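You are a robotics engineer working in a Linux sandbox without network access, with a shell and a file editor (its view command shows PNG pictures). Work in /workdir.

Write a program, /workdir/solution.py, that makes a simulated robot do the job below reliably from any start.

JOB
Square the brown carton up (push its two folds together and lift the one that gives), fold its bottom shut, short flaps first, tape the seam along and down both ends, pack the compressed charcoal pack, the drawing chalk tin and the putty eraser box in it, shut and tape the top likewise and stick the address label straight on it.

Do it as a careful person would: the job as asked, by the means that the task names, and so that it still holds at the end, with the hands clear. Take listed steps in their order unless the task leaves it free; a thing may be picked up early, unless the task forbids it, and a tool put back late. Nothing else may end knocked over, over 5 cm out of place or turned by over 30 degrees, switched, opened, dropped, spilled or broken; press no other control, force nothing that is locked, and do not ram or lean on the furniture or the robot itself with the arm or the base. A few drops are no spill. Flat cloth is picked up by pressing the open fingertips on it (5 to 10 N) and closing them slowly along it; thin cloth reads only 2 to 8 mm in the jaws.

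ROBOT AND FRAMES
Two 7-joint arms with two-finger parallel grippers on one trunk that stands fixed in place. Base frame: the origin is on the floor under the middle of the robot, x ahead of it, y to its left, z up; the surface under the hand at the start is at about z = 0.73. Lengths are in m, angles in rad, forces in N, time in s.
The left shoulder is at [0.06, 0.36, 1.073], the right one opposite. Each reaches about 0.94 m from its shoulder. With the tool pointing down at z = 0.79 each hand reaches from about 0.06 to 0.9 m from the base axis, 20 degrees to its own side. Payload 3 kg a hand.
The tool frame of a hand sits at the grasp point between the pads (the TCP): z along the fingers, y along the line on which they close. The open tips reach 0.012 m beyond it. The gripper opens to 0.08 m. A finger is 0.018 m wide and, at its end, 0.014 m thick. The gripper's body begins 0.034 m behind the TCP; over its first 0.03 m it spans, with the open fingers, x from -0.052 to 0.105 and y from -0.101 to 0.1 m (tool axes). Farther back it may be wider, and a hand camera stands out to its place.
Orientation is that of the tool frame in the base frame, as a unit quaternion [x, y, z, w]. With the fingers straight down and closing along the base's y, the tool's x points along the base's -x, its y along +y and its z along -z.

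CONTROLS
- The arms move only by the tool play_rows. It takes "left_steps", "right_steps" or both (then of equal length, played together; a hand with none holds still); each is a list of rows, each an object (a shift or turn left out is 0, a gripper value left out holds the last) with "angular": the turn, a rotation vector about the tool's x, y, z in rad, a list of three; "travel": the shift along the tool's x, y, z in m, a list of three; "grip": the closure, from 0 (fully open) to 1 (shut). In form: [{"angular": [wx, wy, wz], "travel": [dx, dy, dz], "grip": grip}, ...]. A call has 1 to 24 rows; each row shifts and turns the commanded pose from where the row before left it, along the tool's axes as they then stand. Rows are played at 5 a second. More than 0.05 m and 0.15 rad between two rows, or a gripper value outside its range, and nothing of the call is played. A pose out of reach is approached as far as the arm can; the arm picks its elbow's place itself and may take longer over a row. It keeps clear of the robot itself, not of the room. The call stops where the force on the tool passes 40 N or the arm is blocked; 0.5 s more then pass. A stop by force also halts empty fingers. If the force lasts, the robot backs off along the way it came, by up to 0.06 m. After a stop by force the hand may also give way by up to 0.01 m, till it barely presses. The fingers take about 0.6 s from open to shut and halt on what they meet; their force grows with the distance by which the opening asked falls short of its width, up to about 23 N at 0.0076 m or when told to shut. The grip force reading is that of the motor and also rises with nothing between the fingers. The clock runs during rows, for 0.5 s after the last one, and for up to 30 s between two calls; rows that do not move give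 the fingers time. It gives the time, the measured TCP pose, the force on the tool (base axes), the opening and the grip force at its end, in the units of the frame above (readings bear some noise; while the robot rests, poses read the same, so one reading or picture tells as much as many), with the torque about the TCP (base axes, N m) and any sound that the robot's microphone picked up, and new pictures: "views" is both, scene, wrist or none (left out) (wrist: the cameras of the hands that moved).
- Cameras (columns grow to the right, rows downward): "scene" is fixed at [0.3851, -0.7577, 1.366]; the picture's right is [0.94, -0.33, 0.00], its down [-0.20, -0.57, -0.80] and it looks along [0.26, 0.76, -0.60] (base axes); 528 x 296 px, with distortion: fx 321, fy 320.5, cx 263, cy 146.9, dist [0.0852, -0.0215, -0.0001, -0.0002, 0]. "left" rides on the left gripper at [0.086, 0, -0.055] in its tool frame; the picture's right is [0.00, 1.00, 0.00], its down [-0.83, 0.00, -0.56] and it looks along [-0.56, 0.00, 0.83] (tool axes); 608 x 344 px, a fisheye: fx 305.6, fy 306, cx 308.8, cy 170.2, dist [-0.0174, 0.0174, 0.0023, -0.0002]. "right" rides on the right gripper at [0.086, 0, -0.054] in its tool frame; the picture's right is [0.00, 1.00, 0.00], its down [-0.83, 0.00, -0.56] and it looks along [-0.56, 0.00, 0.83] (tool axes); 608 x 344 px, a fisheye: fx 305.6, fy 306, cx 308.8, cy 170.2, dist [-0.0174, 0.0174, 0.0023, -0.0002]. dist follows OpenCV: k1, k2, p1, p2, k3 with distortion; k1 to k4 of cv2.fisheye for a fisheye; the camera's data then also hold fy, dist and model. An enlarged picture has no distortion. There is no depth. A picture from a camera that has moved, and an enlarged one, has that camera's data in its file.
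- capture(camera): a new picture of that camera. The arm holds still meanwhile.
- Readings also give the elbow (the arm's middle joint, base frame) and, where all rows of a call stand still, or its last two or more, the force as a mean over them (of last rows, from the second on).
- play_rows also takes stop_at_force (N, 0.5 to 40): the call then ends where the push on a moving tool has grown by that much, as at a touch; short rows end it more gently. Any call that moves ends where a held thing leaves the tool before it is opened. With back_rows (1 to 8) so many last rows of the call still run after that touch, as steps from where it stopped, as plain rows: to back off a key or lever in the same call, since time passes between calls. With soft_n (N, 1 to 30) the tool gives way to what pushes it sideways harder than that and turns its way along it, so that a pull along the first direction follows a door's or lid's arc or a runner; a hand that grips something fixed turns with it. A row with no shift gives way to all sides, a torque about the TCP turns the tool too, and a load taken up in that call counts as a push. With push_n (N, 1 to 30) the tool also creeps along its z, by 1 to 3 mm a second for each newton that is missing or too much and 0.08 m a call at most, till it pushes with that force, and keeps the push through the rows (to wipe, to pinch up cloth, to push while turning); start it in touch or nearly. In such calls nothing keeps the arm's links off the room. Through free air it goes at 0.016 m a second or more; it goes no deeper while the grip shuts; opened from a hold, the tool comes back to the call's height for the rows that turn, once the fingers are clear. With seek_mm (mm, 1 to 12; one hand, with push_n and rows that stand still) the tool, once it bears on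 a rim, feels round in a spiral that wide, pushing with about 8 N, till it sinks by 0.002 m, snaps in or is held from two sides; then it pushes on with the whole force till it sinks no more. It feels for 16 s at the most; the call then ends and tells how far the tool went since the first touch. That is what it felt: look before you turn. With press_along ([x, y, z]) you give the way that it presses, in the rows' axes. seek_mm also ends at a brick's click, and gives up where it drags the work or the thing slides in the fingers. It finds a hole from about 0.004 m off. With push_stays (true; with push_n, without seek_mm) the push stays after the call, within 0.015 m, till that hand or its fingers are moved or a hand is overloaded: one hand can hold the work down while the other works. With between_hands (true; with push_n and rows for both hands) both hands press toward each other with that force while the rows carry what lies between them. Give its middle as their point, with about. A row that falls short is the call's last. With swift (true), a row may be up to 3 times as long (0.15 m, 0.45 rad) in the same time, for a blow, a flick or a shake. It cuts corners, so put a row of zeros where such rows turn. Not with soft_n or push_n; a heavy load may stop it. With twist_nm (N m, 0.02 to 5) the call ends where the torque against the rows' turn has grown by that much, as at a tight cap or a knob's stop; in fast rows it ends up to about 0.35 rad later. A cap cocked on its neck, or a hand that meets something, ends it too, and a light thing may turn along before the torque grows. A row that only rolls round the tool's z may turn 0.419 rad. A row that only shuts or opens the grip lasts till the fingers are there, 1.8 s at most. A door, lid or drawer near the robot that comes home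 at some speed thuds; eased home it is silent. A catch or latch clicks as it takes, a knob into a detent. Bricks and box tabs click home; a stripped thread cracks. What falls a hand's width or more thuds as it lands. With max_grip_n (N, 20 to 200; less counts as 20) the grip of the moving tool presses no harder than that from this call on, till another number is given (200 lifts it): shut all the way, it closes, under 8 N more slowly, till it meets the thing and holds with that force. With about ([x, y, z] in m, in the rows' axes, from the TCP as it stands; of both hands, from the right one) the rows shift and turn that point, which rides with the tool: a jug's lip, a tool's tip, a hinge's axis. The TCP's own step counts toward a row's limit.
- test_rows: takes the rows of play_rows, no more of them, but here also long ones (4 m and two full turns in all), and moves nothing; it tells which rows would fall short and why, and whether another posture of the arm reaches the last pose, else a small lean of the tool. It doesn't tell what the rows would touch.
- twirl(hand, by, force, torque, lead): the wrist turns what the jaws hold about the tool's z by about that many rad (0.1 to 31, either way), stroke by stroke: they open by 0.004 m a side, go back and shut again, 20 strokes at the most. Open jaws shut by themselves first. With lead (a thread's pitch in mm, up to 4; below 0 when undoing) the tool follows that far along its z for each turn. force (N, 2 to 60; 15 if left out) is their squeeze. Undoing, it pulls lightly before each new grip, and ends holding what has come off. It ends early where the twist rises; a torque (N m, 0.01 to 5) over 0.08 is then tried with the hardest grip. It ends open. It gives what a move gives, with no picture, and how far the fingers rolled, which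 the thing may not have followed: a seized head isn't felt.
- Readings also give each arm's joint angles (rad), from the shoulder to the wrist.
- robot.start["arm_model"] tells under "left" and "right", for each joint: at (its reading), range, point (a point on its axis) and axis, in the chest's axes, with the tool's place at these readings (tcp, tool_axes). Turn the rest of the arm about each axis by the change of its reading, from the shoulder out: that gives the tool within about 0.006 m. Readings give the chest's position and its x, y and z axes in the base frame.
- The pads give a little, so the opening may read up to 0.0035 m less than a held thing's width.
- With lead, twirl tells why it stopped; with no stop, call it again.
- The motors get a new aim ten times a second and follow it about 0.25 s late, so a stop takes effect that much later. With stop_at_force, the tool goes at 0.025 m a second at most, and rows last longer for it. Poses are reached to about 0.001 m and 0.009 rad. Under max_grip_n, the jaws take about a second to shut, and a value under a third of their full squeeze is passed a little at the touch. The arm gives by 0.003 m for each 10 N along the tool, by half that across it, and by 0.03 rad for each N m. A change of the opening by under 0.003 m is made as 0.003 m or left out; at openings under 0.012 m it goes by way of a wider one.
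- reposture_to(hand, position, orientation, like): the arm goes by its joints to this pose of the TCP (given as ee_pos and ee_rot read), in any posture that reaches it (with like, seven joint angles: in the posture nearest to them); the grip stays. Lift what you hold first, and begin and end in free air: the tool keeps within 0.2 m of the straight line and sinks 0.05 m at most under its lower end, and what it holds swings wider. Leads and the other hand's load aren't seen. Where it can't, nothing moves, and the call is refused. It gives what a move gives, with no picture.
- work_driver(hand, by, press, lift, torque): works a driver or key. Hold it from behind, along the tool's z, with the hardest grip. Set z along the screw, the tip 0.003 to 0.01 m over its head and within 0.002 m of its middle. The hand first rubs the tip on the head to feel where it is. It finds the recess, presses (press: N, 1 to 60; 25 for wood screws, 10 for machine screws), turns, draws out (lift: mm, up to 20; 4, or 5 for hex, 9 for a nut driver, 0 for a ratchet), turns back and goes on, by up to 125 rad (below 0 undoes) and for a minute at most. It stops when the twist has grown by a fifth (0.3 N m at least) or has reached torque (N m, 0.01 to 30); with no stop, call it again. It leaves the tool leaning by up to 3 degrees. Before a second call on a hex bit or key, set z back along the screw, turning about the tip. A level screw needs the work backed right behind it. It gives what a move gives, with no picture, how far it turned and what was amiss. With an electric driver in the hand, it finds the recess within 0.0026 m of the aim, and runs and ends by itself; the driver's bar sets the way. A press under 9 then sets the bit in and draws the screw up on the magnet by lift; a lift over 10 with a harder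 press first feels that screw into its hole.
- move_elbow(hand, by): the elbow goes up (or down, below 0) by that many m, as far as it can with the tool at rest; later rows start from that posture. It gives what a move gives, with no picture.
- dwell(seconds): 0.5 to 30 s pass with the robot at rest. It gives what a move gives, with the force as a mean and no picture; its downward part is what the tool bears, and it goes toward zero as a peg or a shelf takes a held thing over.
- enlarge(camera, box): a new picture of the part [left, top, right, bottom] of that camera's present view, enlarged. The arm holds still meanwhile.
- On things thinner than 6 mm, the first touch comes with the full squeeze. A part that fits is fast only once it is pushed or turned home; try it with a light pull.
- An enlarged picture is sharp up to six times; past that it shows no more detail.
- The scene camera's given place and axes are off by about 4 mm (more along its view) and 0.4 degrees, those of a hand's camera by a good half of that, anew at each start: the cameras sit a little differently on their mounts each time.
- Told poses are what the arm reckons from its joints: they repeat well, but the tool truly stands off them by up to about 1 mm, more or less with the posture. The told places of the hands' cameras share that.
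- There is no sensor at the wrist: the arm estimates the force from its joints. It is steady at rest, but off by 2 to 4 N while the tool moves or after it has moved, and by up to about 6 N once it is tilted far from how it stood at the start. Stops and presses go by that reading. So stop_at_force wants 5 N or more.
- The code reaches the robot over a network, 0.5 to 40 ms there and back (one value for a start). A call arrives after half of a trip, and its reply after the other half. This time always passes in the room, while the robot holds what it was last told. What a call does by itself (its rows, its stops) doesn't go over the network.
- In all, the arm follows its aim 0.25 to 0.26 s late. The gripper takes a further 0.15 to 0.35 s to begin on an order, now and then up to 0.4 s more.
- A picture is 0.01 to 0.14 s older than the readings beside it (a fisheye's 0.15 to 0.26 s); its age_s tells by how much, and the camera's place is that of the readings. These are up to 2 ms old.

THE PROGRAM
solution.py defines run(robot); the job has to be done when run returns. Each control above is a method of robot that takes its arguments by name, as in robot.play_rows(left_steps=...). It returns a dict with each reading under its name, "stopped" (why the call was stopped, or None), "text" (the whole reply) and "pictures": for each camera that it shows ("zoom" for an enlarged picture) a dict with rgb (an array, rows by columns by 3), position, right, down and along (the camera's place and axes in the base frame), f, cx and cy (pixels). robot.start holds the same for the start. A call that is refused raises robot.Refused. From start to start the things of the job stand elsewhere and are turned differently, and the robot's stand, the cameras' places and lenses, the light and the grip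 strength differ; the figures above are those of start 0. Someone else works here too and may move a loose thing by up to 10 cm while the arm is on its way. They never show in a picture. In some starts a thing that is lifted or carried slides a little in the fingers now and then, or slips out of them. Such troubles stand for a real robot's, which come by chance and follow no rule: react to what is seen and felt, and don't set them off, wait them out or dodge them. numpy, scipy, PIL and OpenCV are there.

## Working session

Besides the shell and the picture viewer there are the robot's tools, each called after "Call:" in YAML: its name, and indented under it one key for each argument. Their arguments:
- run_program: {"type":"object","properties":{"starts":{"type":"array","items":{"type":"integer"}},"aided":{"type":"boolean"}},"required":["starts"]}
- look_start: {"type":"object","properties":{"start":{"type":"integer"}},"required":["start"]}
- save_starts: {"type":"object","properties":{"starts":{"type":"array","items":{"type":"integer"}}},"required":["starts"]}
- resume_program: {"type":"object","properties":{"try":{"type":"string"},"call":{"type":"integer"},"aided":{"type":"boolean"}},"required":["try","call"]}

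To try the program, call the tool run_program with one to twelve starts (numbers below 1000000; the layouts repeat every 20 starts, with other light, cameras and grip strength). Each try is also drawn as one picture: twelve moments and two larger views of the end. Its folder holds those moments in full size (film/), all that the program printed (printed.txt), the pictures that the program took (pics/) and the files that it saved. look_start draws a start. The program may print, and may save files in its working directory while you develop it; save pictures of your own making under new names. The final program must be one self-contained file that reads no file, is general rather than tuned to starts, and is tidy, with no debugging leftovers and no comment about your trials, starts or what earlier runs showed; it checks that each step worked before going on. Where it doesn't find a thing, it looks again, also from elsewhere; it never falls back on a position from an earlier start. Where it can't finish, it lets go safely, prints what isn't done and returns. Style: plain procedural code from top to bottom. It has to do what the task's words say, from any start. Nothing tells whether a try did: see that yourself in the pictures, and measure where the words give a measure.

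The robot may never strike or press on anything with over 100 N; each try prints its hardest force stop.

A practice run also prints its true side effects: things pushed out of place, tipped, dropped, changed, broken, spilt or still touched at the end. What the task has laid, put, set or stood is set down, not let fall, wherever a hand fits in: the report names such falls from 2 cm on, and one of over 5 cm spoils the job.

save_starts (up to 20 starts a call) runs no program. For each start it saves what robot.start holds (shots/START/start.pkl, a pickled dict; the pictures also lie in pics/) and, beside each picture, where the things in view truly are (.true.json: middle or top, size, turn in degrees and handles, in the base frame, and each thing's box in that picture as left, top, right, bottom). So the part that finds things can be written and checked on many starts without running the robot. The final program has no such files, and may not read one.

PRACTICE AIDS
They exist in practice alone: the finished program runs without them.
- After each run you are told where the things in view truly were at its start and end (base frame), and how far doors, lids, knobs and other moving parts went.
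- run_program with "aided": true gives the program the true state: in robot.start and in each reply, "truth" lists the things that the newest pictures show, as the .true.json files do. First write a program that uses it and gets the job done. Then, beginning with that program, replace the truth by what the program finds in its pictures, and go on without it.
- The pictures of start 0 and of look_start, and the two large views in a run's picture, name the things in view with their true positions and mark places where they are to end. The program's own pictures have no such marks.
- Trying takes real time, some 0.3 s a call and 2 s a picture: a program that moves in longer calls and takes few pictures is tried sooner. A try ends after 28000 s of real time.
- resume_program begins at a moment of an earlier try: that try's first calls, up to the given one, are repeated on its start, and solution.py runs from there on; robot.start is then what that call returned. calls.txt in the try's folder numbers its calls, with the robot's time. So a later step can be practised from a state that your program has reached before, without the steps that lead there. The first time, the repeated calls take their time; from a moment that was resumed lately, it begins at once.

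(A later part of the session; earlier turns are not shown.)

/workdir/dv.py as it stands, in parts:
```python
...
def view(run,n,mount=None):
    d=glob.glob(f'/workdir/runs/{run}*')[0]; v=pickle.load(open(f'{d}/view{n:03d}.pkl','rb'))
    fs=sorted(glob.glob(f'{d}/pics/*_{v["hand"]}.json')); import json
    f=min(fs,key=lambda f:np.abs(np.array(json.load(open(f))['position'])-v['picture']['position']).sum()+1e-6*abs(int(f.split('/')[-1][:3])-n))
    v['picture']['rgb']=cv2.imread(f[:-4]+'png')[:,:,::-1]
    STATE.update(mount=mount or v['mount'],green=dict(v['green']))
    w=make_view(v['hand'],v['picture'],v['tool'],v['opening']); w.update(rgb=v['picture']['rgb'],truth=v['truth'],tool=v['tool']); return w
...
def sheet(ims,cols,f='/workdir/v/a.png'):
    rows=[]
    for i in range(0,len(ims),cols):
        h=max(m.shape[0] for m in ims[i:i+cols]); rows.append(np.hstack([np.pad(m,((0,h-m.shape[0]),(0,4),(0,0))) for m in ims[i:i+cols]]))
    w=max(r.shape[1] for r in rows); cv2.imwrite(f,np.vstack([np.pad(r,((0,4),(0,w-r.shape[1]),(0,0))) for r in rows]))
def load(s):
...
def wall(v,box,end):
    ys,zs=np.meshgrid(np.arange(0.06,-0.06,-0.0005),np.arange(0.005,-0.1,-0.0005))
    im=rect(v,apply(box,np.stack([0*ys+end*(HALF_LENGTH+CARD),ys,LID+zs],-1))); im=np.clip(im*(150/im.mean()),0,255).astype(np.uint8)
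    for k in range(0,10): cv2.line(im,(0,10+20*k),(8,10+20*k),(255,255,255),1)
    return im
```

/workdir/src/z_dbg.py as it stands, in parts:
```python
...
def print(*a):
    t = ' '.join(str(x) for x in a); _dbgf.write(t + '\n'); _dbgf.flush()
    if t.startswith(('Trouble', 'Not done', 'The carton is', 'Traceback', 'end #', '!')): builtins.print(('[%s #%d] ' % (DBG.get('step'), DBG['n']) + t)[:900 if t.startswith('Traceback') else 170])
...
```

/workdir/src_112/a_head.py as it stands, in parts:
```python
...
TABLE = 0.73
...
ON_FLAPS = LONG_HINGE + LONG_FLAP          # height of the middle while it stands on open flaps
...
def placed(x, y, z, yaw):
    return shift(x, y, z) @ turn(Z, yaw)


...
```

```bash
cd /workdir && for s in 140 144 145; do grep -B2 "left the tool" runs/121_start$s/log.txt | grep -v "short_fl\|fold_short\|pinch_flap\|^--" | sed 's/E\[[^]]*\]//g; s/F\[[^]]*\]//g; s/| [a-z]*=.*| /| /' | cut -c1-150 | tail -6; done; echo; ./lg 121_start142 150 262 | sed 's/| [a-z]*=.* c\[/| c[/' | cut -c1-200
```

```text
259 t463 play set_jaws:417<seize:424 | L[0.5185, 0.1967, 0.7707]  o0.0457  | 
260 t464 play take_goods:1458<pack:1474 | L[0.5179, 0.1964, 0.8007]  o0.0457  | 
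261 t466 play travel:488<pack:1478 | L[0.5185, 0.1969, 0.9068]  o0.0000  | stopped in row 3 (left hand): the held thing left the tool; the commanded p
283 t501 play set_jaws:417<seize:424 | L[0.4802, 0.2343, 0.7711]  o0.0458  | 
284 t502 play take_goods:1458<pack:1474 | L[0.4795, 0.2345, 0.8003]  o0.0458  | 
285 t503 play travel:488<pack:1478 | L[0.4798, 0.2343, 0.916]  o0.0000  | stopped in row 4 (left hand): the held thing left the tool; the commanded po
324 t581 play set_jaws:417<seize:424 | L[0.6473, 0.2357, 0.783]  o0.0437  | 
325 t582 play take_goods:1458<pack:1474 | L[0.6474, 0.2359, 0.8127]  o0.0437  | 
326 t584 play travel:488<pack:1478 | L[0.6101, 0.0664, 0.9564]  o0.0000  | heard: thud stopped in row 10 (left hand): the held thing left the tool; th
348 t617 play set_jaws:417<seize:424 | L[0.6238, 0.1176, 0.7827]  o0.0437  | 
349 t618 play take_goods:1458<pack:1474 | L[0.6237, 0.1177, 0.8128]  o0.0441  | 
350 t618 play travel:488<pack:1478 | L[0.6236, 0.1183, 0.8217]  o0.0000  | stopped in row 1 (left hand): the held thing left the tool; the commanded p

150 t264 roll:1209| R[0.7932,-0.1695,1.0913] F[-2.9,-0.4,-2.2] o0.0220 | c[0.653,-0.254,0.856] y0 t90 | 
151 t264 roll:1209| R[0.7932,-0.1696,1.0908] F[-2.2,-0.3,0.8] o0.0220 | c[0.653,-0.254,0.856] y0 t90 | 
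152 t265 roll:1209| R[0.7931,-0.1695,1.0907] F[-1.6,-0.3,4.1] o0.0220 | c[0.653,-0.254,0.856] y0 t90 | heard: rip
153 t266 roll:1209| R[0.7938,-0.1697,1.0902] F[-2.5,-0.3,7.2] o0.0220 | c[0.653,-0.254,0.856] y0 t90 | 
154 t268 roll:1209| R[0.7501,-0.1693,1.0903] F[0.4,-0.2,8.9] o0.0220 | c[0.653,-0.254,0.856] y0 t90 | heard: rip
155 t269 run_gun:1266| L[0.5983,-0.1726,0.928] F[0.2,1.6,-0.2] o0.0640 | c[0.653,-0.253,0.856] y0 t90 | 
156 t273 run_gun:1267| L[0.6558,-0.1111,0.942] F[0.0,2.6,0.5] o0.0640 | c[0.653,-0.253,0.856] y0 t90 | 
157 t274 run_gun:1268| L[0.6558,-0.1109,0.9187] F[-4.1,2.8,13.4] o0.0640 | c[0.653,-0.254,0.856] y0 t90 | 
158 t280 roll:1209| R[0.521,-0.1684,1.0738] F[-1.8,-0.6,14.2] o0.0220 | c[0.653,-0.254,0.856] y0 t90 | heard: rip,rip,rip
159 t284 roll:1209| R[0.3724,-0.1679,0.9785] F[-3.9,-1.6,-1.9] o0.0220 | c[0.653,-0.254,0.856] y0 t90 | heard: rip,rip
160 t286 roll:1209| R[0.3814,-0.1673,0.9789] F[-14.3,-1.5,-0.9] o0.0220 | c[0.663,-0.251,0.856] y2 t90 | heard: rip
161 t287 roll:1209| R[0.3815,-0.167,0.9335] F[-11.7,-0.5,-1.1] o0.0220 | c[0.664,-0.251,0.856] y3 t90 | heard: rip
162 t290 roll:1209| R[0.435,-0.168,0.9971] F[-4.6,-0.7,-5.0] o0.0220 | c[0.663,-0.251,0.856] y3 t90 | 
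163 t291 roll:1209| R[0.447,-0.1676,1.0048] F[-5.4,-1.0,-4.8] o0.0220 | c[0.663,-0.251,0.856] y3 t90 | heard: snap
164 t294 roll:1209| R[0.4309,-0.3693,1.0914] F[-1.6,-0.4,-2.4] o0.0220 | c[0.662,-0.252,0.856] y3 t90 | 
165 t299 run_gun:1275| R[0.6587,-0.4675,0.7838] F[0.2,-1.2,-3.3] o0.0220 | c[0.662,-0.252,0.856] y3 t90 | 
166 t302 travel:488| R[0.6818,-0.7157,0.7821] F[0.2,-0.3,-3.5] o0.0220 | c[0.662,-0.252,0.856] y3 t90 | 
167 t303 lay_gun:876| R[0.6838,-0.7157,0.7588] F[0.4,-2.3,1.6] o0.0220 | c[0.662,-0.252,0.856] y3 t90 | 
168 t304 set_jaws:417| R[0.6832,-0.7154,0.7568] F[-0.6,-2.2,3.1] o0.0559 | c[0.662,-0.252,0.856] y3 t90 | 
169 t306 lay_gun:879| R[0.6827,-0.715,0.9287] F[-0.1,0.8,1.2] o0.0559 | c[0.662,-0.252,0.856] y3 t90 | 
170 t307 run_gun:1277| L[0.6554,-0.1113,0.9359] F[-0.9,1.1,-2.1] o0.0640 | c[0.661,-0.252,0.856] y3 t90 | 
171 t308 run_gun:1278| L[0.6555,-0.1111,1.0314] F[0.7,1.9,1.0] o0.0640 | c[0.661,-0.252,0.856] y3 t90 | 
172 t308 straighten:468| L[0.6556,-0.1106,1.0601] F[-0.5,0.4,-0.1] o0.0640 | c[0.661,-0.252,0.856] y3 t90 | 
173 t311 repo straighten:471| L[0.6552,-0.1109,1.0598] F[1.5,1.9,0.0] o0.0640 | c[0.661,-0.252,0.856] y3 t90 | 
174 t315 travel:488| L[0.5051,-0.0203,1.1684] F[1.2,1.1,1.0] o0.0640 R[0.5059,-0.3238,1.1691] F[-1.2,-1.2,0.3] o0.0559 | c[0.661,-0.252,0.856] y3 t90 | 
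177 t319 travel:488| R[0.7841,-0.2753,1.021] F[-0.8,-0.2,1.1] o0.0559 | c[0.661,-0.252,0.856] y3 t90 | 
179 t320 let_go:1586| L[0.4986,-0.0137,1.2056] F[0.7,1.6,-0.3] o0.0640 R[0.7777,-0.2888,1.0571] F[0.1,0.6,-0.4] o0.0559 | c[0.661,-0.252,0.856] y3 t90 | 
180 t322 repo straighten:471| L[0.4797,0.1604,1.1003] F[0.6,-0.6,0.5] o0.0640 | c[0.661,-0.252,0.856] y3 t90 | 
181 t326 travel:488| L[0.48,0.1601,1.1002] F[0.7,-0.3,1.4] o0.0640 R[0.4811,-0.5809,1.0995] F[-0.9,0.4,0.8] o0.0559 | c[0.661,-0.252,0.856] y3 t90 | 
182 t329 travel:488| L[0.5068,-0.0191,1.1678] F[0.0,0.7,1.1] o0.0640 R[0.5088,-0.3215,1.1686] F[0.8,0.1,0.5] o0.0559 | c[0.661,-0.252,0.856] y3 t90 | 
185 t333 travel:488| R[0.7844,-0.2766,1.0204] F[-0.4,-0.5,0.8] o0.0559 | c[0.661,-0.252,0.856] y3 t90 | 
187 t335 repo straighten:471| L[0.4797,0.1596,1.0998] F[1.5,1.8,0.3] o0.0640 | c[0.661,-0.252,0.856] y3 t90 | 
188 t338 travel:488| L[0.4803,0.1609,1.0997] F[1.5,1.3,2.0] o0.0640 | c[0.661,-0.252,0.856] y3 t90 | 
189 t341 travel:488| R[0.651,-0.7284,1.0578] F[1.4,0.3,-0.3] o0.0559 | c[0.661,-0.252,0.856] y3 t90 | 
191 t345 travel:488| L[0.6026,-0.1741,0.9811] F[-0.2,1.7,0.0] o0.0640 | c[0.661,-0.252,0.856] y3 t90 | 
192 t347 run_gun:1252| L[0.6025,-0.1737,0.9183] F[1.3,0.5,8.6] o0.0640 | c[0.661,-0.253,0.856] y3 t90 | 
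193 t349 travel:488| R[0.6828,-0.7146,0.9284] F[-1.2,0.2,0.3] o0.0559 | c[0.661,-0.253,0.856] y3 t90 | 
195 t351 take_gun:866| R[0.683,-0.7153,0.8121] F[-0.2,1.0,-0.4] o0.0559 | c[0.661,-0.253,0.856] y3 t90 | 
196 t353 take_gun:867| R[0.6836,-0.7149,0.7577] F[0.1,-1.0,1.8] o0.0559 | c[0.661,-0.253,0.856] y3 t90 | 
197 t355 set_jaws:417| R[0.683,-0.7154,0.7576] F[-1.0,0.6,4.4] o0.0220 | c[0.661,-0.253,0.856] y3 t90 | 
199 t356 take_gun:870| R[0.6834,-0.7145,0.7816] F[-1.0,-0.9,-3.8] o0.0220 | bbf=90 fbf=90 ftf=2 lbf=91 lw=88 rbf=90 | 
200 t358 run_gun:1254| R[0.6616,-0.4667,0.7831] F[0.0,-0.7,-4.3] o0.0220 | bbf=90 fbf=90 ftf=2 lbf=91 lw=88 rbf=90 | 
201 t363 run_gun:1255| R[0.7947,-0.3819,1.052] F[-2.7,-2.3,-2.2] o0.0220 | bbf=90 fbf=90 ftf=2 lbf=91 lw=88 rbf=90 | 
202 t364 roll:1209| R[0.8353,-0.3206,1.0527] F[-3.2,-0.6,-3.1] o0.0220 | bbf=90 fbf=90 ftf=2 lbf=91 lw=88 rbf=90 | right hand out of reach,approached as far as the arm can: row 3 (row 3: the arm is st
203 t366 let_go:1577| R[0.834,-0.32,1.1318] F[-2.9,-0.4,-2.8] o0.0220 | bbf=90 fbf=90 ftf=2 lbf=91 lw=88 rbf=90 | right hand out of reach,approached as far as the arm can: row 6 (row 6: the arm is str
204 t367 let_go:1577| R[0.8324,-0.3199,1.164] F[-2.9,-0.9,-2.7] o0.0220 | bbf=90 fbf=90 ftf=2 lbf=91 lw=88 rbf=90 | right hand out of reach,approached as far as the arm can: row 3 (row 3: the arm is s
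205 t368 let_go:1577| R[0.8307,-0.3192,1.1794] F[-3.4,0.3,-2.1] o0.0220 | bbf=90 fbf=90 ftf=2 lbf=91 lw=88 rbf=90 | right hand out of reach,approached as far as the arm can: row 2 (row 2: the arm is s
206 t373 travel:488| L[0.5061,-0.0197,1.168] F[-0.8,1.9,0.0] o0.0640 R[0.508,-0.322,1.1685] F[0.5,-0.4,-3.1] o0.0220 | bbf=90 fbf=90 ftf=2 lbf=91 lw=88 rbf=90 | 
207 t375 travel:488| L[0.5065,-0.02,1.1678] F[-0.5,1.6,-0.1] o0.0640 R[0.5078,-0.3222,1.1682] F[-0.3,-1.2,-2.3] o0.0220 | bbf=90 fbf=90 ftf=2 lbf=91 lw=88 rbf=90 | 
210 t387 travel:488| R[0.7853,-0.2806,1.0221] F[-0.1,-0.8,-1.9] o0.0220 | c[0.66,-0.252,0.856] y3 t90 | 
212 t388 repo straighten:471| L[0.4803,0.1604,1.1001] F[1.1,1.7,1.8] o0.0640 | c[0.66,-0.252,0.856] y3 t90 | 
213 t390 travel:488| L[0.48,0.1598,1.0999] F[0.3,1.6,0.3] o0.0640 | c[0.66,-0.252,0.856] y3 t90 | 
214 t394 travel:488| R[0.6513,-0.7266,1.058] F[1.2,-0.5,-4.7] o0.0220 | c[0.66,-0.252,0.856] y3 t90 | 
216 t397 travel:488| R[0.6726,-0.772,1.0746] F[-0.7,-0.4,-3.7] o0.0220 | c[0.66,-0.252,0.856] y3 t90 | 
218 t407 travel:488| R[0.6505,-0.7055,0.8923] F[-0.4,-0.9,0.2] o0.0801 | c[0.66,-0.252,0.856] y3 t90 | heard: thud
219 t410 pinch_gun:1134| R[0.6503,-0.7066,0.8327] F[0.0,-1.1,1.0] o0.0801 | c[0.66,-0.252,0.856] y3 t90 | 
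220 t412 set_jaws:417| R[0.6504,-0.7066,0.8328] F[0.0,-1.2,1.0] o0.0000 | c[0.66,-0.252,0.856] y3 t90 | 
221 t413 let_go:1586| L[0.4792,0.1596,1.1403] F[-0.8,1.0,0.0] o0.0640 R[0.6508,-0.7069,0.8732] F[-0.1,0.3,0.5] o0.0000 | c[0.66,-0.252,0.856] y3 t90 | 
222 t414 repo straighten:471| L[0.4797,0.1602,1.0999] F[0.3,2.8,2.0] o0.0640 | c[0.66,-0.252,0.856] y3 t90 | 
223 t415 straighten:468| R[0.6495,-0.7059,1.0601] F[-0.3,-0.8,0.0] o0.0000 | c[0.66,-0.252,0.856] y3 t90 | 
224 t418 repo straighten:471| R[0.6495,-0.7057,1.0605] F[2.4,0.9,0.3] o0.0000 | c[0.66,-0.252,0.856] y3 t90 | 
225 t422 travel:488| L[0.4799,0.1599,1.1001] F[0.8,2.6,-0.1] o0.0640 R[0.4806,-0.5797,1.099] F[-1.6,-0.1,-0.4] o0.0000 | c[0.66,-0.252,0.856] y3 t90 | 
226 t425 travel:488| L[0.5079,-0.0213,1.168] F[-0.2,1.6,0.8] o0.0640 R[0.5073,-0.3237,1.1686] F[-1.5,-0.5,-0.3] o0.0000 | c[0.66,-0.252,0.856] y3 t90 | 
229 t428 travel:488| R[0.7846,-0.276,1.0209] F[-0.7,0.4,-0.3] o0.0000 | c[0.66,-0.252,0.856] y3 t90 | 
231 t430 repo straighten:471| L[0.4799,0.1603,1.1004] F[0.7,1.5,1.5] o0.0640 | c[0.66,-0.252,0.856] y3 t90 | 
232 t432 travel:488| L[0.4799,0.16,1.0994] F[-0.4,1.7,1.8] o0.0640 | c[0.66,-0.252,0.856] y3 t90 | 
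233 t436 travel:488| R[0.5461,-0.7446,1.0562] F[-2.1,-0.7,0.5] o0.0000 | c[0.66,-0.252,0.856] y3 t90 | 
235 t439 travel:488| R[0.6092,-0.8197,1.075] F[-0.8,-0.1,-0.7] o0.0000 | c[0.66,-0.252,0.856] y3 t90 | 
237 t451 travel:488| R[0.6593,-0.6451,0.8884] F[-0.4,-1.9,0.6] o0.0801 | c[0.66,-0.252,0.856] y3 t90 | 
238 t454 pinch_gun:1134| R[0.6586,-0.6451,0.8296] F[-1.1,0.8,6.3] o0.0801 | c[0.66,-0.252,0.856] y3 t90 | 
239 t455 set_jaws:417| R[0.6595,-0.6451,0.8294] F[-0.1,-0.4,3.3] o0.0539 | c[0.66,-0.252,0.856] y3 t90 | 
240 t456 pinch_gun:1136| R[0.659,-0.6447,0.8574] F[-1.6,0.5,-4.7] o0.0539 | c[0.66,-0.252,0.856] y3 t90 | 
241 t457 turn_gun_over:1155| R[0.6585,-0.6102,0.8581] F[0.1,-2.7,-4.4] o0.0539 | c[0.66,-0.252,0.856] y3 t90 | 
242 t462 travel:488| R[0.7217,-0.6162,0.8307] F[-1.5,-0.7,-4.2] o0.0539 | c[0.66,-0.252,0.856] y3 t90 | 
243 t464 set_gun_down:1142| R[0.7211,-0.6154,0.8123] F[-0.3,-0.9,-3.4] o0.0539 | c[0.66,-0.252,0.856] y3 t90 | 
244 t465 set_jaws:417| R[0.7213,-0.6153,0.8122] F[-1.5,-1.4,-1.1] o0.0801 | c[0.66,-0.252,0.856] y3 t90 | 
245 t467 set_gun_down:1145| R[0.6674,-0.6254,0.8558] F[1.2,-1.6,-1.4] o0.0799 | c[0.66,-0.252,0.856] y3 t90 | 
246 t469 straighten:468| R[0.6664,-0.6248,1.061] F[-0.9,-0.5,-2.7] o0.0799 | c[0.66,-0.252,0.856] y3 t90 | 
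247 t475 repo straighten:471| R[0.6665,-0.6248,1.0605] F[-0.1,-1.0,1.8] o0.0799 | c[0.66,-0.252,0.856] y3 t90 | 
248 t478 travel:488| R[0.6509,-0.6472,1.0581] F[-0.6,-1.2,0.5] o0.0799 | c[0.66,-0.252,0.856] y3 t90 | 
250 t484 repo straighten:471| R[0.6507,-0.6474,1.0583] F[-0.6,-0.2,0.9] o0.0799 | c[0.66,-0.252,0.856] y3 t90 | 
251 t487 travel:488| R[0.7234,-0.6072,0.8263] F[0.5,-0.8,0.4] o0.0499 | c[0.66,-0.252,0.856] y3 t90 | 
252 t489 slide_gun:1116| R[0.7216,-0.6083,0.796] F[-0.5,-0.4,11.9] o0.0497 | c[0.66,-0.252,0.856] y3 t90 | 
253 t494 slide_gun:1117| R[0.7541,-0.602,0.8206] F[-0.3,-0.1,-2.5] o0.0499 | c[0.66,-0.252,0.856] y3 t90 | 
254 t495 slide_gun:1117| R[0.7536,-0.6013,0.8358] F[-1.1,0.1,0.3] o0.0499 | c[0.66,-0.252,0.856] y3 t90 | 
255 t499 travel:488| R[0.6499,-0.6476,1.057] F[0.1,0.4,0.1] o0.0499 | c[0.66,-0.252,0.856] y3 t90 | 
257 t502 travel:488| R[0.7546,-0.6205,0.8253] F[1.1,0.1,1.5] o0.0499 | c[0.66,-0.252,0.856] y3 t90 | 
258 t504 slide_gun:1116| R[0.755,-0.6213,0.7961] F[-1.5,-0.2,2.5] o0.0497 | c[0.66,-0.252,0.856] y3 t90 | stopped in row 6 (right hand): the force on the tool passed its limit at 40 N (the readings ar
259 t505 let_go:1586| L[0.4801,0.1597,1.1399] F[-0.9,0.0,0.1] o0.0640 R[0.7554,-0.6214,0.836] F[-2.0,-0.5,1.6] o0.0499 | c[0.66,-0.252,0.856] y3 t90 | 
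260 t506 repo straighten:471| L[0.4796,0.1597,1.0992] F[0.0,2.8,4.4] o0.0640 | c[0.66,-0.252,0.856] y3 t90 | 
261 t510 travel:488| L[0.48,0.1602,1.1008] F[-1.4,1.6,3.2] o0.0640 R[0.48,-0.58,1.0999] F[-0.6,0.1,-1.1] o0.0499 | c[0.66,-0.252,0.856] y3 t90 | 
```

```bash
cd /workdir && awk '/== 6/,0' runs/121_start142/dbg.txt | grep -v 'fit .* brown' | grep -v "gun f q0.[0-3]" | cut -c1-150 | head -70
```

```text
== 6 tape the bottom  #122 t220
  fit 129 red gun_ q1.00 (0.756 -0.689 -0.5) err 1.9 2.3 0.5 
  fit 133 red gun_ q1.00 (0.757 -0.689 -0.2) 
   #143 roll:1209 heard: rip
PRESS 0.118 4.9 0.022 40.4
PRESS 0.116 6.3 0.022 40.1
   #145 roll:1209 heard: rip
   #152 roll:1209 heard: rip
   #154 roll:1209 heard: rip
   #158 roll:1209 heard: rip, rip, rip
   #159 roll:1209 heard: rip, rip
   #160 roll:1209 heard: rip
PRESS -0.118 6.2 0.022 40.3
   #161 roll:1209 heard: rip
   #163 roll:1209 heard: snap
GAINS [0.55 0.55 0.54 0.55 0.55 0.55 0.55 0.54 0.53 0.53 0.65]
GAINS [0.53 0.43 0.38 0.38]
GAINS [0.11 0.   0.04 0.1 ]
Trouble: the tape does not cover the seam and both ends
GAINS [0.54 0.54 0.54 0.55 0.55 0.56 0.55 0.54 0.53 0.53 0.68]
GAINS [0.56 0.44 0.39 0.38]
GAINS [0.11 0.   0.06 0.11]
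  fit 190 red gun_ q1.00 (0.754 -0.689 0.0) err 1.9 1.3 0.0 
  fit 194 red gun_ q1.00 (0.756 -0.689 0.3) 
   #202 roll:1209 right hand out of reach, approached as far as the arm can: row 3 (row 3: the arm is stretched; short by 0.017 m and 0.0 rad)
Trouble: a pose is out of reach
   #203 let_go:1577 right hand out of reach, approached as far as the arm can: row 6 (row 6: the arm is stretched; short by 0.014 m and 0.0 rad)
Trouble: a pose is out of reach
   #204 let_go:1577 right hand out of reach, approached as far as the arm can: row 3 (row 3: the arm is stretched; short by 0.016 m and 0.0 rad)
Trouble: a pose is out of reach
   #205 let_go:1577 right hand out of reach, approached as far as the arm can: row 2 (row 2: the arm is stretched; short by 0.016 m and 0.0 rad)
Trouble: a pose is out of reach
GAINS [0.54 0.53 0.52 0.53 0.53 0.53 0.52 0.5  0.51 0.52 0.56]
GAINS [0.29 0.32 0.33 0.32]
GAINS [ 0.01  0.   -0.01  0.  ]
  fit 215 red gun_ q0.00 (0.756 -0.689 0.3) err 48.1 -10.1 -19.7 
  fit 215 red gun_ q0.34 (0.603 -0.713 -159.0) err -104.4 -34.4 1.0 
  fit 217 red gun_ q0.08 (0.760 -0.707 -2.0) err 88.1 -8.5 -72.0 
  fit 217 red gun_ q0.32 (0.626 -0.804 -109.5) err -46.6 -105.2 0.5 
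  fit 215 gun f q0.41 (0.650 -0.706 70.0) [-79 225] err -22.0 -7.7 -0.0 bbf=90 lbf=91 lw=88
   #218 travel:488 heard: thud
Trouble: the fallen tape gun is not in the jaws
GAINS [0.54 0.54 0.54 0.55 0.55 0.55 0.55 0.54 0.53 0.53 0.69]
GAINS [0.56 0.45 0.4  0.38]
GAINS [ 0.1  -0.03  0.06  0.12]
  fit 234 red gun_ q0.13 (0.647 -0.677 58.6) err -10.2 -26.1 87.6 
  fit 234 red gun_ q0.37 (0.664 -0.648 140.7) err 7.4 3.2 -10.3 
  fit 236 red gun_ q0.22 (0.643 -0.669 40.5) err -14.2 -18.2 69.5 
  fit 236 red gun_ q0.42 (0.653 -0.650 143.9) err -3.7 0.9 -7.1 
  fit 234 gun f q0.44 (0.659 -0.623 194.7) [ 16 -78] err 2.0 28.5 43.7 bbf=90 lbf=91 lw=88
  fit 234 gun f q0.70 (0.659 -0.645 152.1) [-90 -22] err 1.9 6.1 1.1 bbf=90 lbf=91 lw=88
  fit 234 gun f q0.70 (0.659 -0.645 152.1) [-90 -22] err 1.9 6.1 1.1 bbf=90 lbf=91 lw=88
  fit 249 red gun_ q0.49 (0.713 -0.608 -49.4) err 1.4 -0.8 48.6 
  fit 249 red gun_ q0.98 (0.713 -0.608 -97.8) err 1.1 -0.8 0.2 
  fit 256 red gun_ q0.54 (0.747 -0.620 -22.3) err 2.2 -0.9 57.7 
  fit 256 red gun_ q0.99 (0.746 -0.620 -79.8) err 1.8 -0.9 0.2 
   #258 slide_gun:1116 stopped in row 6 (right hand): the force on the tool passed its limit at 40 N (the readings are from after the stop); the comma
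Trouble: stopped in row 6 (right hand): the force on the tool passed its limit at 40 N (the readings are from after the stop); the commanded pose is n
Not done: tape the bottom; lay the tape gun aside; turn the carton over; open the top; pack the charcoal pack; pack the chalk tin; pack the eraser box
end #261 t510 cpu 35
```

```bash
cd /workdir && cat t32.py; ls runs/121_start142/view17*; python3 - <<'EOF'
import pickle,cv2,numpy as np
ims=[]
for r,v in (('121_start142',178),('121_start142',230)):
    d=pickle.load(open(f'runs/{r}/view{v}.pkl','rb')); im=np.asarray(d['picture']['rgb'])
    ims.append(cv2.resize(im[0:200,180:440],None,fx=3,fy=3,interpolation=cv2.INTER_CUBIC))
cv2.imwrite('v/a.png',np.hstack(ims)[...,::-1])
EOF
grep -h -A2 "GAINS" runs/121_start1*/dbg.txt | grep GAINS | awk 'NF<=7' | awk '{print}' | head -80 | paste - - - - | cut -c1-200
```

```text
from dv import *
import sys
ims=[]
for a in sys.argv[1:]:
    r,n=a.split(':'); v=view(r,int(n)); im=np.ascontiguousarray(v['rgb'][:,:,::-1]); cv2.putText(im,a,(5,20),0,0.6,(0,255,255),1); ims.append(im)
sheet(ims,3)
runs/121_start142/view175.pkl
runs/121_start142/view176.pkl
runs/121_start142/view178.pkl
GAINS [0.36 0.33 0.33 0.33]	GAINS [0.22 0.19 0.18 0.18]	GAINS [0.29 0.26 0.25 0.25]	GAINS [0.24 0.19 0.19 0.19]
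GAINS [0.07 0.04 0.03 0.04]	GAINS [0.49 0.41 0.4  0.39]	GAINS [0.17 0.19 0.16 0.16]	GAINS [0.44 0.35 0.3  0.3 ]
GAINS [0.19 0.18 0.17 0.16]	GAINS [0.57 0.48 0.44 0.42]	GAINS [0.17 0.2  0.18 0.16]	GAINS [0.53 0.43 0.38 0.36]
GAINS [0.31 0.17 0.18 0.18]	GAINS [0.52 0.4  0.36 0.35]	GAINS [0.22 0.2  0.18 0.17]	GAINS [0.51 0.38 0.31 0.31]
GAINS [0.41 0.23 0.22 0.22]	GAINS [0.54 0.43 0.38 0.37]	GAINS [0.22 0.21 0.2  0.19]	GAINS [0.5  0.38 0.31 0.29]
GAINS [0.24 0.17 0.18 0.2 ]	GAINS [0.42 0.38 0.37 0.36]	GAINS [0.19 0.16 0.17 0.16]	GAINS [0.38 0.37 0.36 0.36]
GAINS [0.21 0.17 0.17 0.16]	GAINS [0.57 0.42 0.33 0.32]	GAINS [0.21 0.2  0.19 0.18]	GAINS [0.56 0.41 0.3  0.25]
GAINS [0.29 0.2  0.19 0.19]	GAINS [0.49 0.37 0.33 0.34]	GAINS [0.19 0.18 0.17 0.16]	GAINS [0.49 0.38 0.3  0.27]
GAINS [0.2  0.18 0.18 0.19]	GAINS [0.53 0.43 0.38 0.38]	GAINS [0.11 0.   0.04 0.1 ]	GAINS [0.56 0.44 0.39 0.38]
GAINS [0.11 0.   0.06 0.11]	GAINS [0.29 0.32 0.33 0.32]	GAINS [ 0.01  0.   -0.01  0.  ]	GAINS [0.56 0.45 0.4  0.38]
GAINS [ 0.1  -0.03  0.06  0.12]	GAINS [0.54 0.45 0.43 0.43]	GAINS [0.21 0.19 0.19 0.18]	GAINS [0.43 0.36 0.34 0.34]
GAINS [0.21 0.17 0.17 0.16]	GAINS [0.48 0.36 0.33 0.33]	GAINS [0.23 0.19 0.19 0.2 ]	GAINS [0.4  0.31 0.27 0.26]
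GAINS [0.2  0.16 0.17 0.19]	GAINS [0.5  0.39 0.35 0.34]	GAINS [0.24 0.24 0.23 0.22]	GAINS [0.52 0.39 0.29 0.27]
GAINS [0.25 0.17 0.16 0.16]			Traceback (most recent call last):
  File "<stdin>", line 4, in <module>
KeyError: 'rgb'
```

View /workdir/v/a.png

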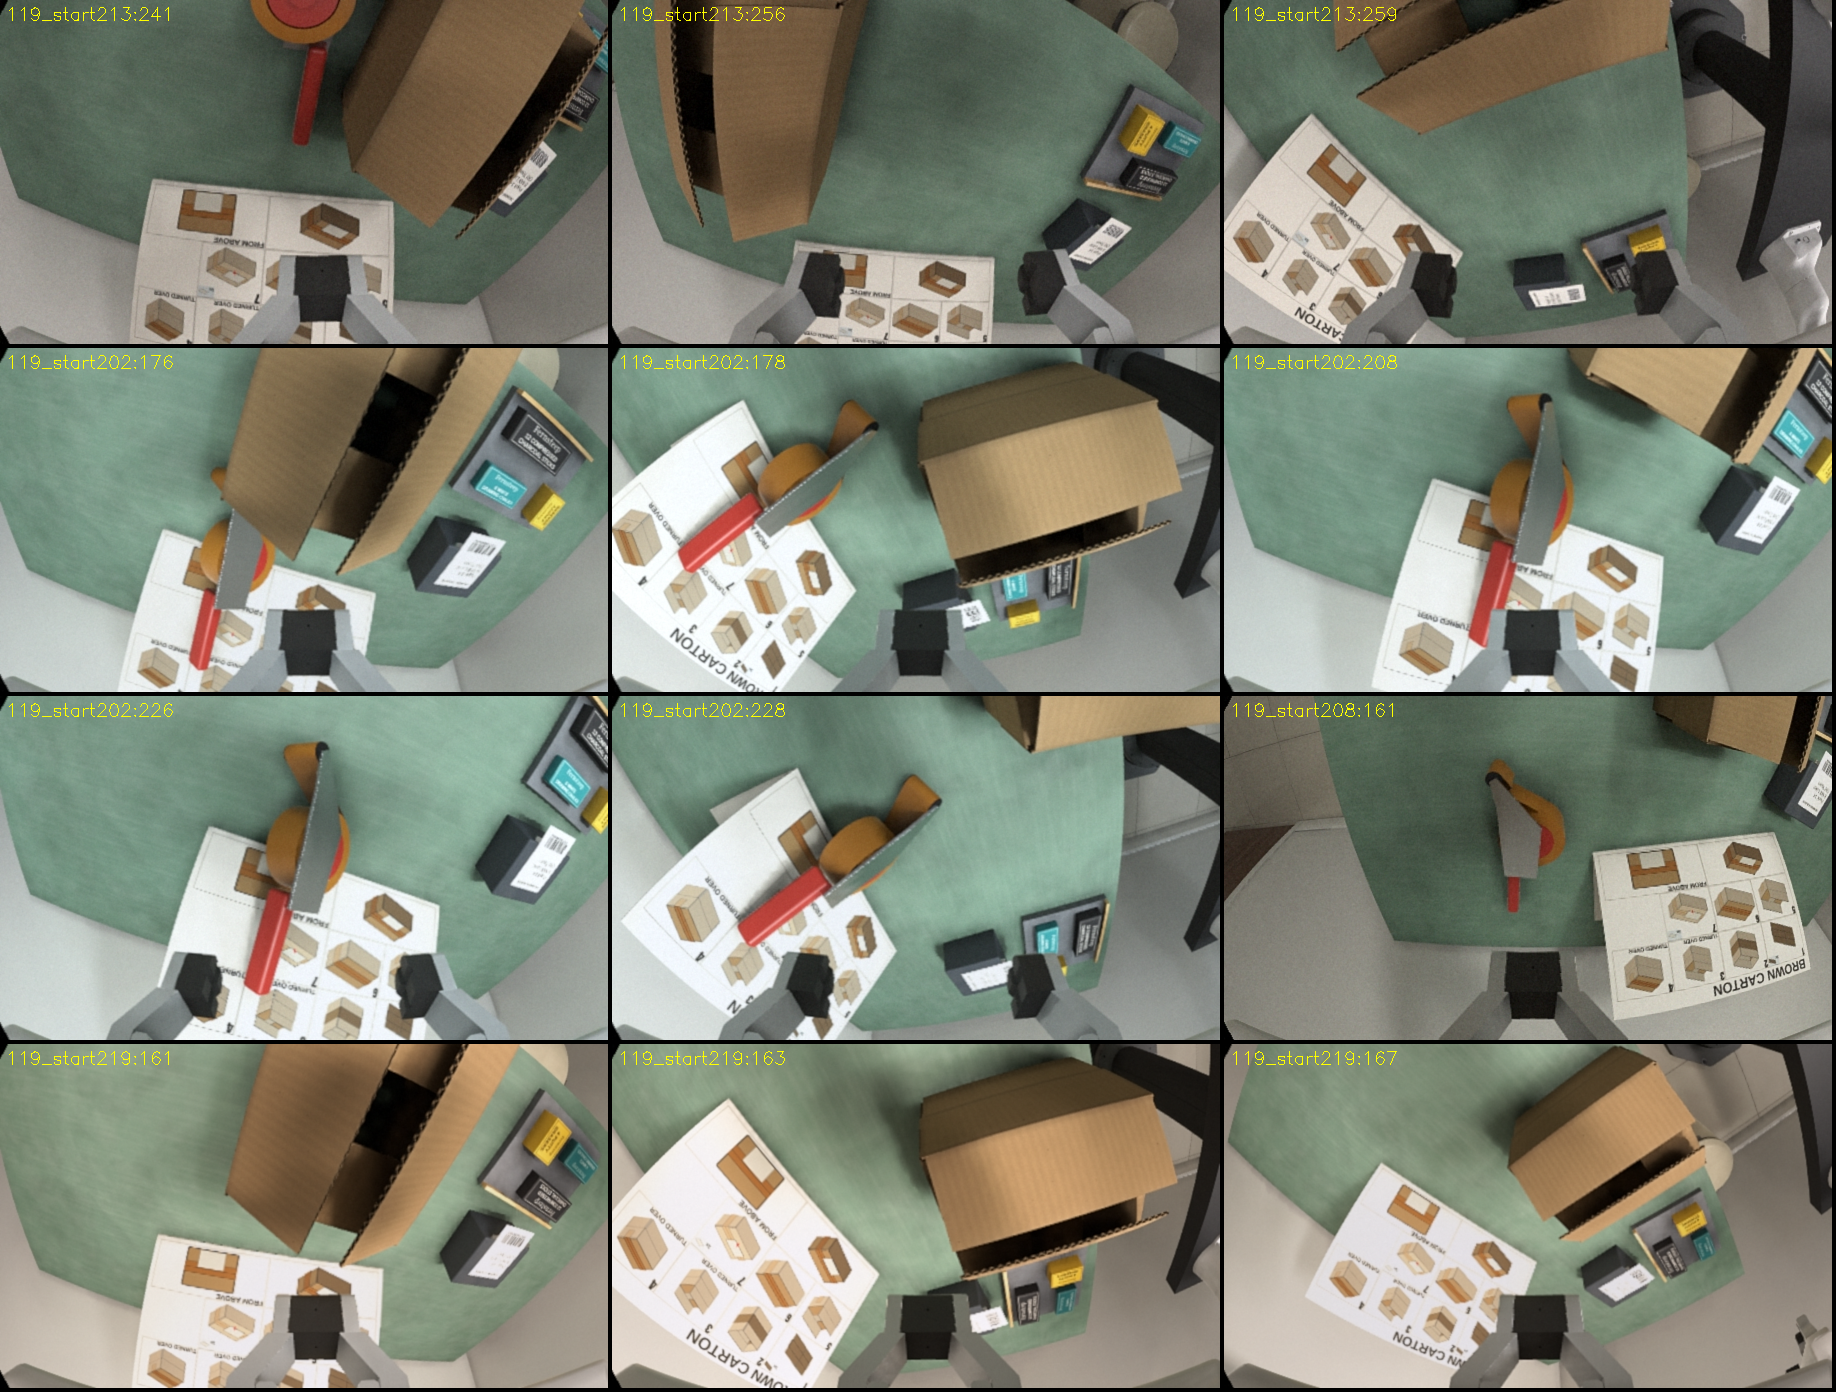

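```bash
cd /workdir && sed -n 1,40p dv.py | cut -c1-200; grep -n "capt" runs/121_start141/log.txt | sed -n 1,60p | grep seam_is | head -3; cat > t33.py <<'EOF'
from dv import *
import sys
ims=[]
for a in sys.argv[1:]:
    r,n=a.split(':'); v=view(r,int(n)); im=np.ascontiguousarray(v['rgb'][:,:,::-1]); cv2.putText(im,a,(5,20),0,0.6,(0,255,255),1); ims.append(im)
cv2.imwrite('v/a.png',np.hstack(ims))
EOF
grep -n "seam_is" runs/121_start141/log.txt runs/121_start145/log.txt | cut -c1-120 | head
```

```text
import glob,pickle,sys,time
for f in ('a_head','b_shapes','c_robot','d_vision'): exec(open(f'/workdir/src/{f}.py').read())
np.set_printoptions(precision=4,suppress=True,linewidth=170)
def view(run,n,mount=None):
    d=glob.glob(f'/workdir/runs/{run}*')[0]; v=pickle.load(open(f'{d}/view{n:03d}.pkl','rb'))
    fs=sorted(glob.glob(f'{d}/pics/*_{v["hand"]}.json')); import json
    f=min(fs,key=lambda f:np.abs(np.array(json.load(open(f))['position'])-v['picture']['position']).sum()+1e-6*abs(int(f.split('/')[-1][:3])-n))
    v['picture']['rgb']=cv2.imread(f[:-4]+'png')[:,:,::-1]
    STATE.update(mount=mount or v['mount'],green=dict(v['green']))
    w=make_view(v['hand'],v['picture'],v['tool'],v['opening']); w.update(rgb=v['picture']['rgb'],truth=v['truth'],tool=v['tool']); return w
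def overlay(v,faces,z=1,crop=False,colour=None):
    im=np.ascontiguousarray(v['rgb'][:,:,::-1]) if colour is None else np.dstack([(np.nan_to_num(colour_map(v,colour),nan=0.4)*255).astype(np.uint8)]*3)
    im=cv2.resize(im,None,fx=z,fy=z,interpolation=cv2.INTER_CUBIC)
    e,s,o=outline(faces,v); P=(project(v,on_edges(faces,e,s))+0.5)*z-0.5
    for u in P: cv2.circle(im,tuple(int(round(a)) for a in u),1,(255,255,0),-1)
    if crop: a=np.maximum(P.min(0)-25,0).astype(int); b=(P.max(0)+25).astype(int); im=im[a[1]:b[1],a[0]:b[0]]
    return im
def sheet(ims,cols,f='/workdir/v/a.png'):
    rows=[]
    for i in range(0,len(ims),cols):
        h=max(m.shape[0] for m in ims[i:i+cols]); rows.append(np.hstack([np.pad(m,((0,h-m.shape[0]),(0,4),(0,0))) for m in ims[i:i+cols]]))
    w=max(r.shape[1] for r in rows); cv2.imwrite(f,np.vstack([np.pad(r,((0,4),(0,w-r.shape[1]),(0,0))) for r in rows]))
def load(s):
    import json,cam
    T={}
    for f in sorted(glob.glob(f'/workdir/shots/{s}/pics/*.true.json')):
        t=json.load(open(f)); t=t['things'] if isinstance(t,dict) else t
        T.update({a['name']:a for a in t})
    st=cam.load(f'/workdir/shots/{s}/start.pkl'); STATE.update(mount={h:np.eye(4) for h in HANDS},green={}); V={}
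    for h in HANDS:
        P=shift(*st[h+'_ee_pos']); P[:3,:3]=Rotation.from_quat(st[h+'_ee_rot']).as_matrix()
        V[h]=make_view(h,st['pictures'][h],P,st[h+'_opening']); V[h]['rgb']=st['pictures'][h]['rgb']
    return T,V
FULL={'charcoal pack':'compressed charcoal pack','chalk tin':'drawing chalk tin','eraser box':'putty eraser box'}
def rect(v,P):
    u=project(v,P).astype(np.float32); return cv2.remap(np.ascontiguousarray(v['rgb'][:,:,::-1]),u[...,0],u[...,1],cv2.INTER_CUBIC)
def wall(v,box,end):
    ys,zs=np.meshgrid(np.arange(0.06,-0.06,-0.0005),np.arange(0.005,-0.1,-0.0005))
    im=rect(v,apply(box,np.stack([0*ys+end*(HALF_LENGTH+CARD),ys,LID+zs],-1))); im=np.clip(im*(150/im.mean()),0,255).astype(np.uint8)
    for k in range(0,10): cv2.line(im,(0,10+20*k),(8,10+20*k),(255,255,255),1)
```

```bash
cd /workdir && awk '/== 6/,/== 7/' runs/121_start145/dbg.txt | grep "fit .*brown" | tail -1; ls runs/121_start145/view1[89]*  runs/121_start145/view2[01]*; grep -n "== 7" runs/121_start145/dbg.txt runs/121_start141/dbg.txt; sed -n 40,60p dv.py
```

```text
  fit 208 brown stan q0.96 (0.622 -0.169 1.1) [88 89 99 91 90] err -0.2 1.7 0.1 bbf=90 fbf=90 lbf=90 lw=88
runs/121_start145/view208.pkl
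runs/121_start145/view209.pkl
runs/121_start145/view211.pkl
runs/121_start145/view213.pkl
runs/121_start145/dbg.txt:48:== 7 lay the tape gun aside  #211 t392
runs/121_start141/dbg.txt:46:== 7 lay the tape gun aside  #187 t342
    for k in range(0,10): cv2.line(im,(0,10+20*k),(8,10+20*k),(255,255,255),1)
    return imls: cannot access 'runs/121_start145/view1[89]*': No such file or directory
```

```bash
cd /workdir && cat > t33.py <<'EOF'
from dv import *
ims=[]
for r,n,c in (('121_start142',178,(0.658,-0.171,3)),('121_start145',211,(0.622,-0.169,1.1))):
    v=view(r,n); box=placed(c[0],c[1],TABLE+ON_FLAPS,c[2])
    ims+= [np.ascontiguousarray(v['rgb'][:,:,::-1]), cv2.resize(wall(v,box,1),None,fx=1.6,fy=1.6)]
    print(v['camera'][:3,3])
sheet(ims,2)
EOF
python3 t33.py; grep "fit 175" runs/121_start142/dbg.txt
```

```text
[ 0.8177 -0.3789  1.0292]
[ 0.8058 -0.3709  1.0255]
  fit 175 brown stan q0.94 (0.659 -0.170 2.9) [87 92 87 90 90] err -1.3 -0.4 -0.1 bbf=90 fbf=90 lbf=91 lw=88 rbf=90
```

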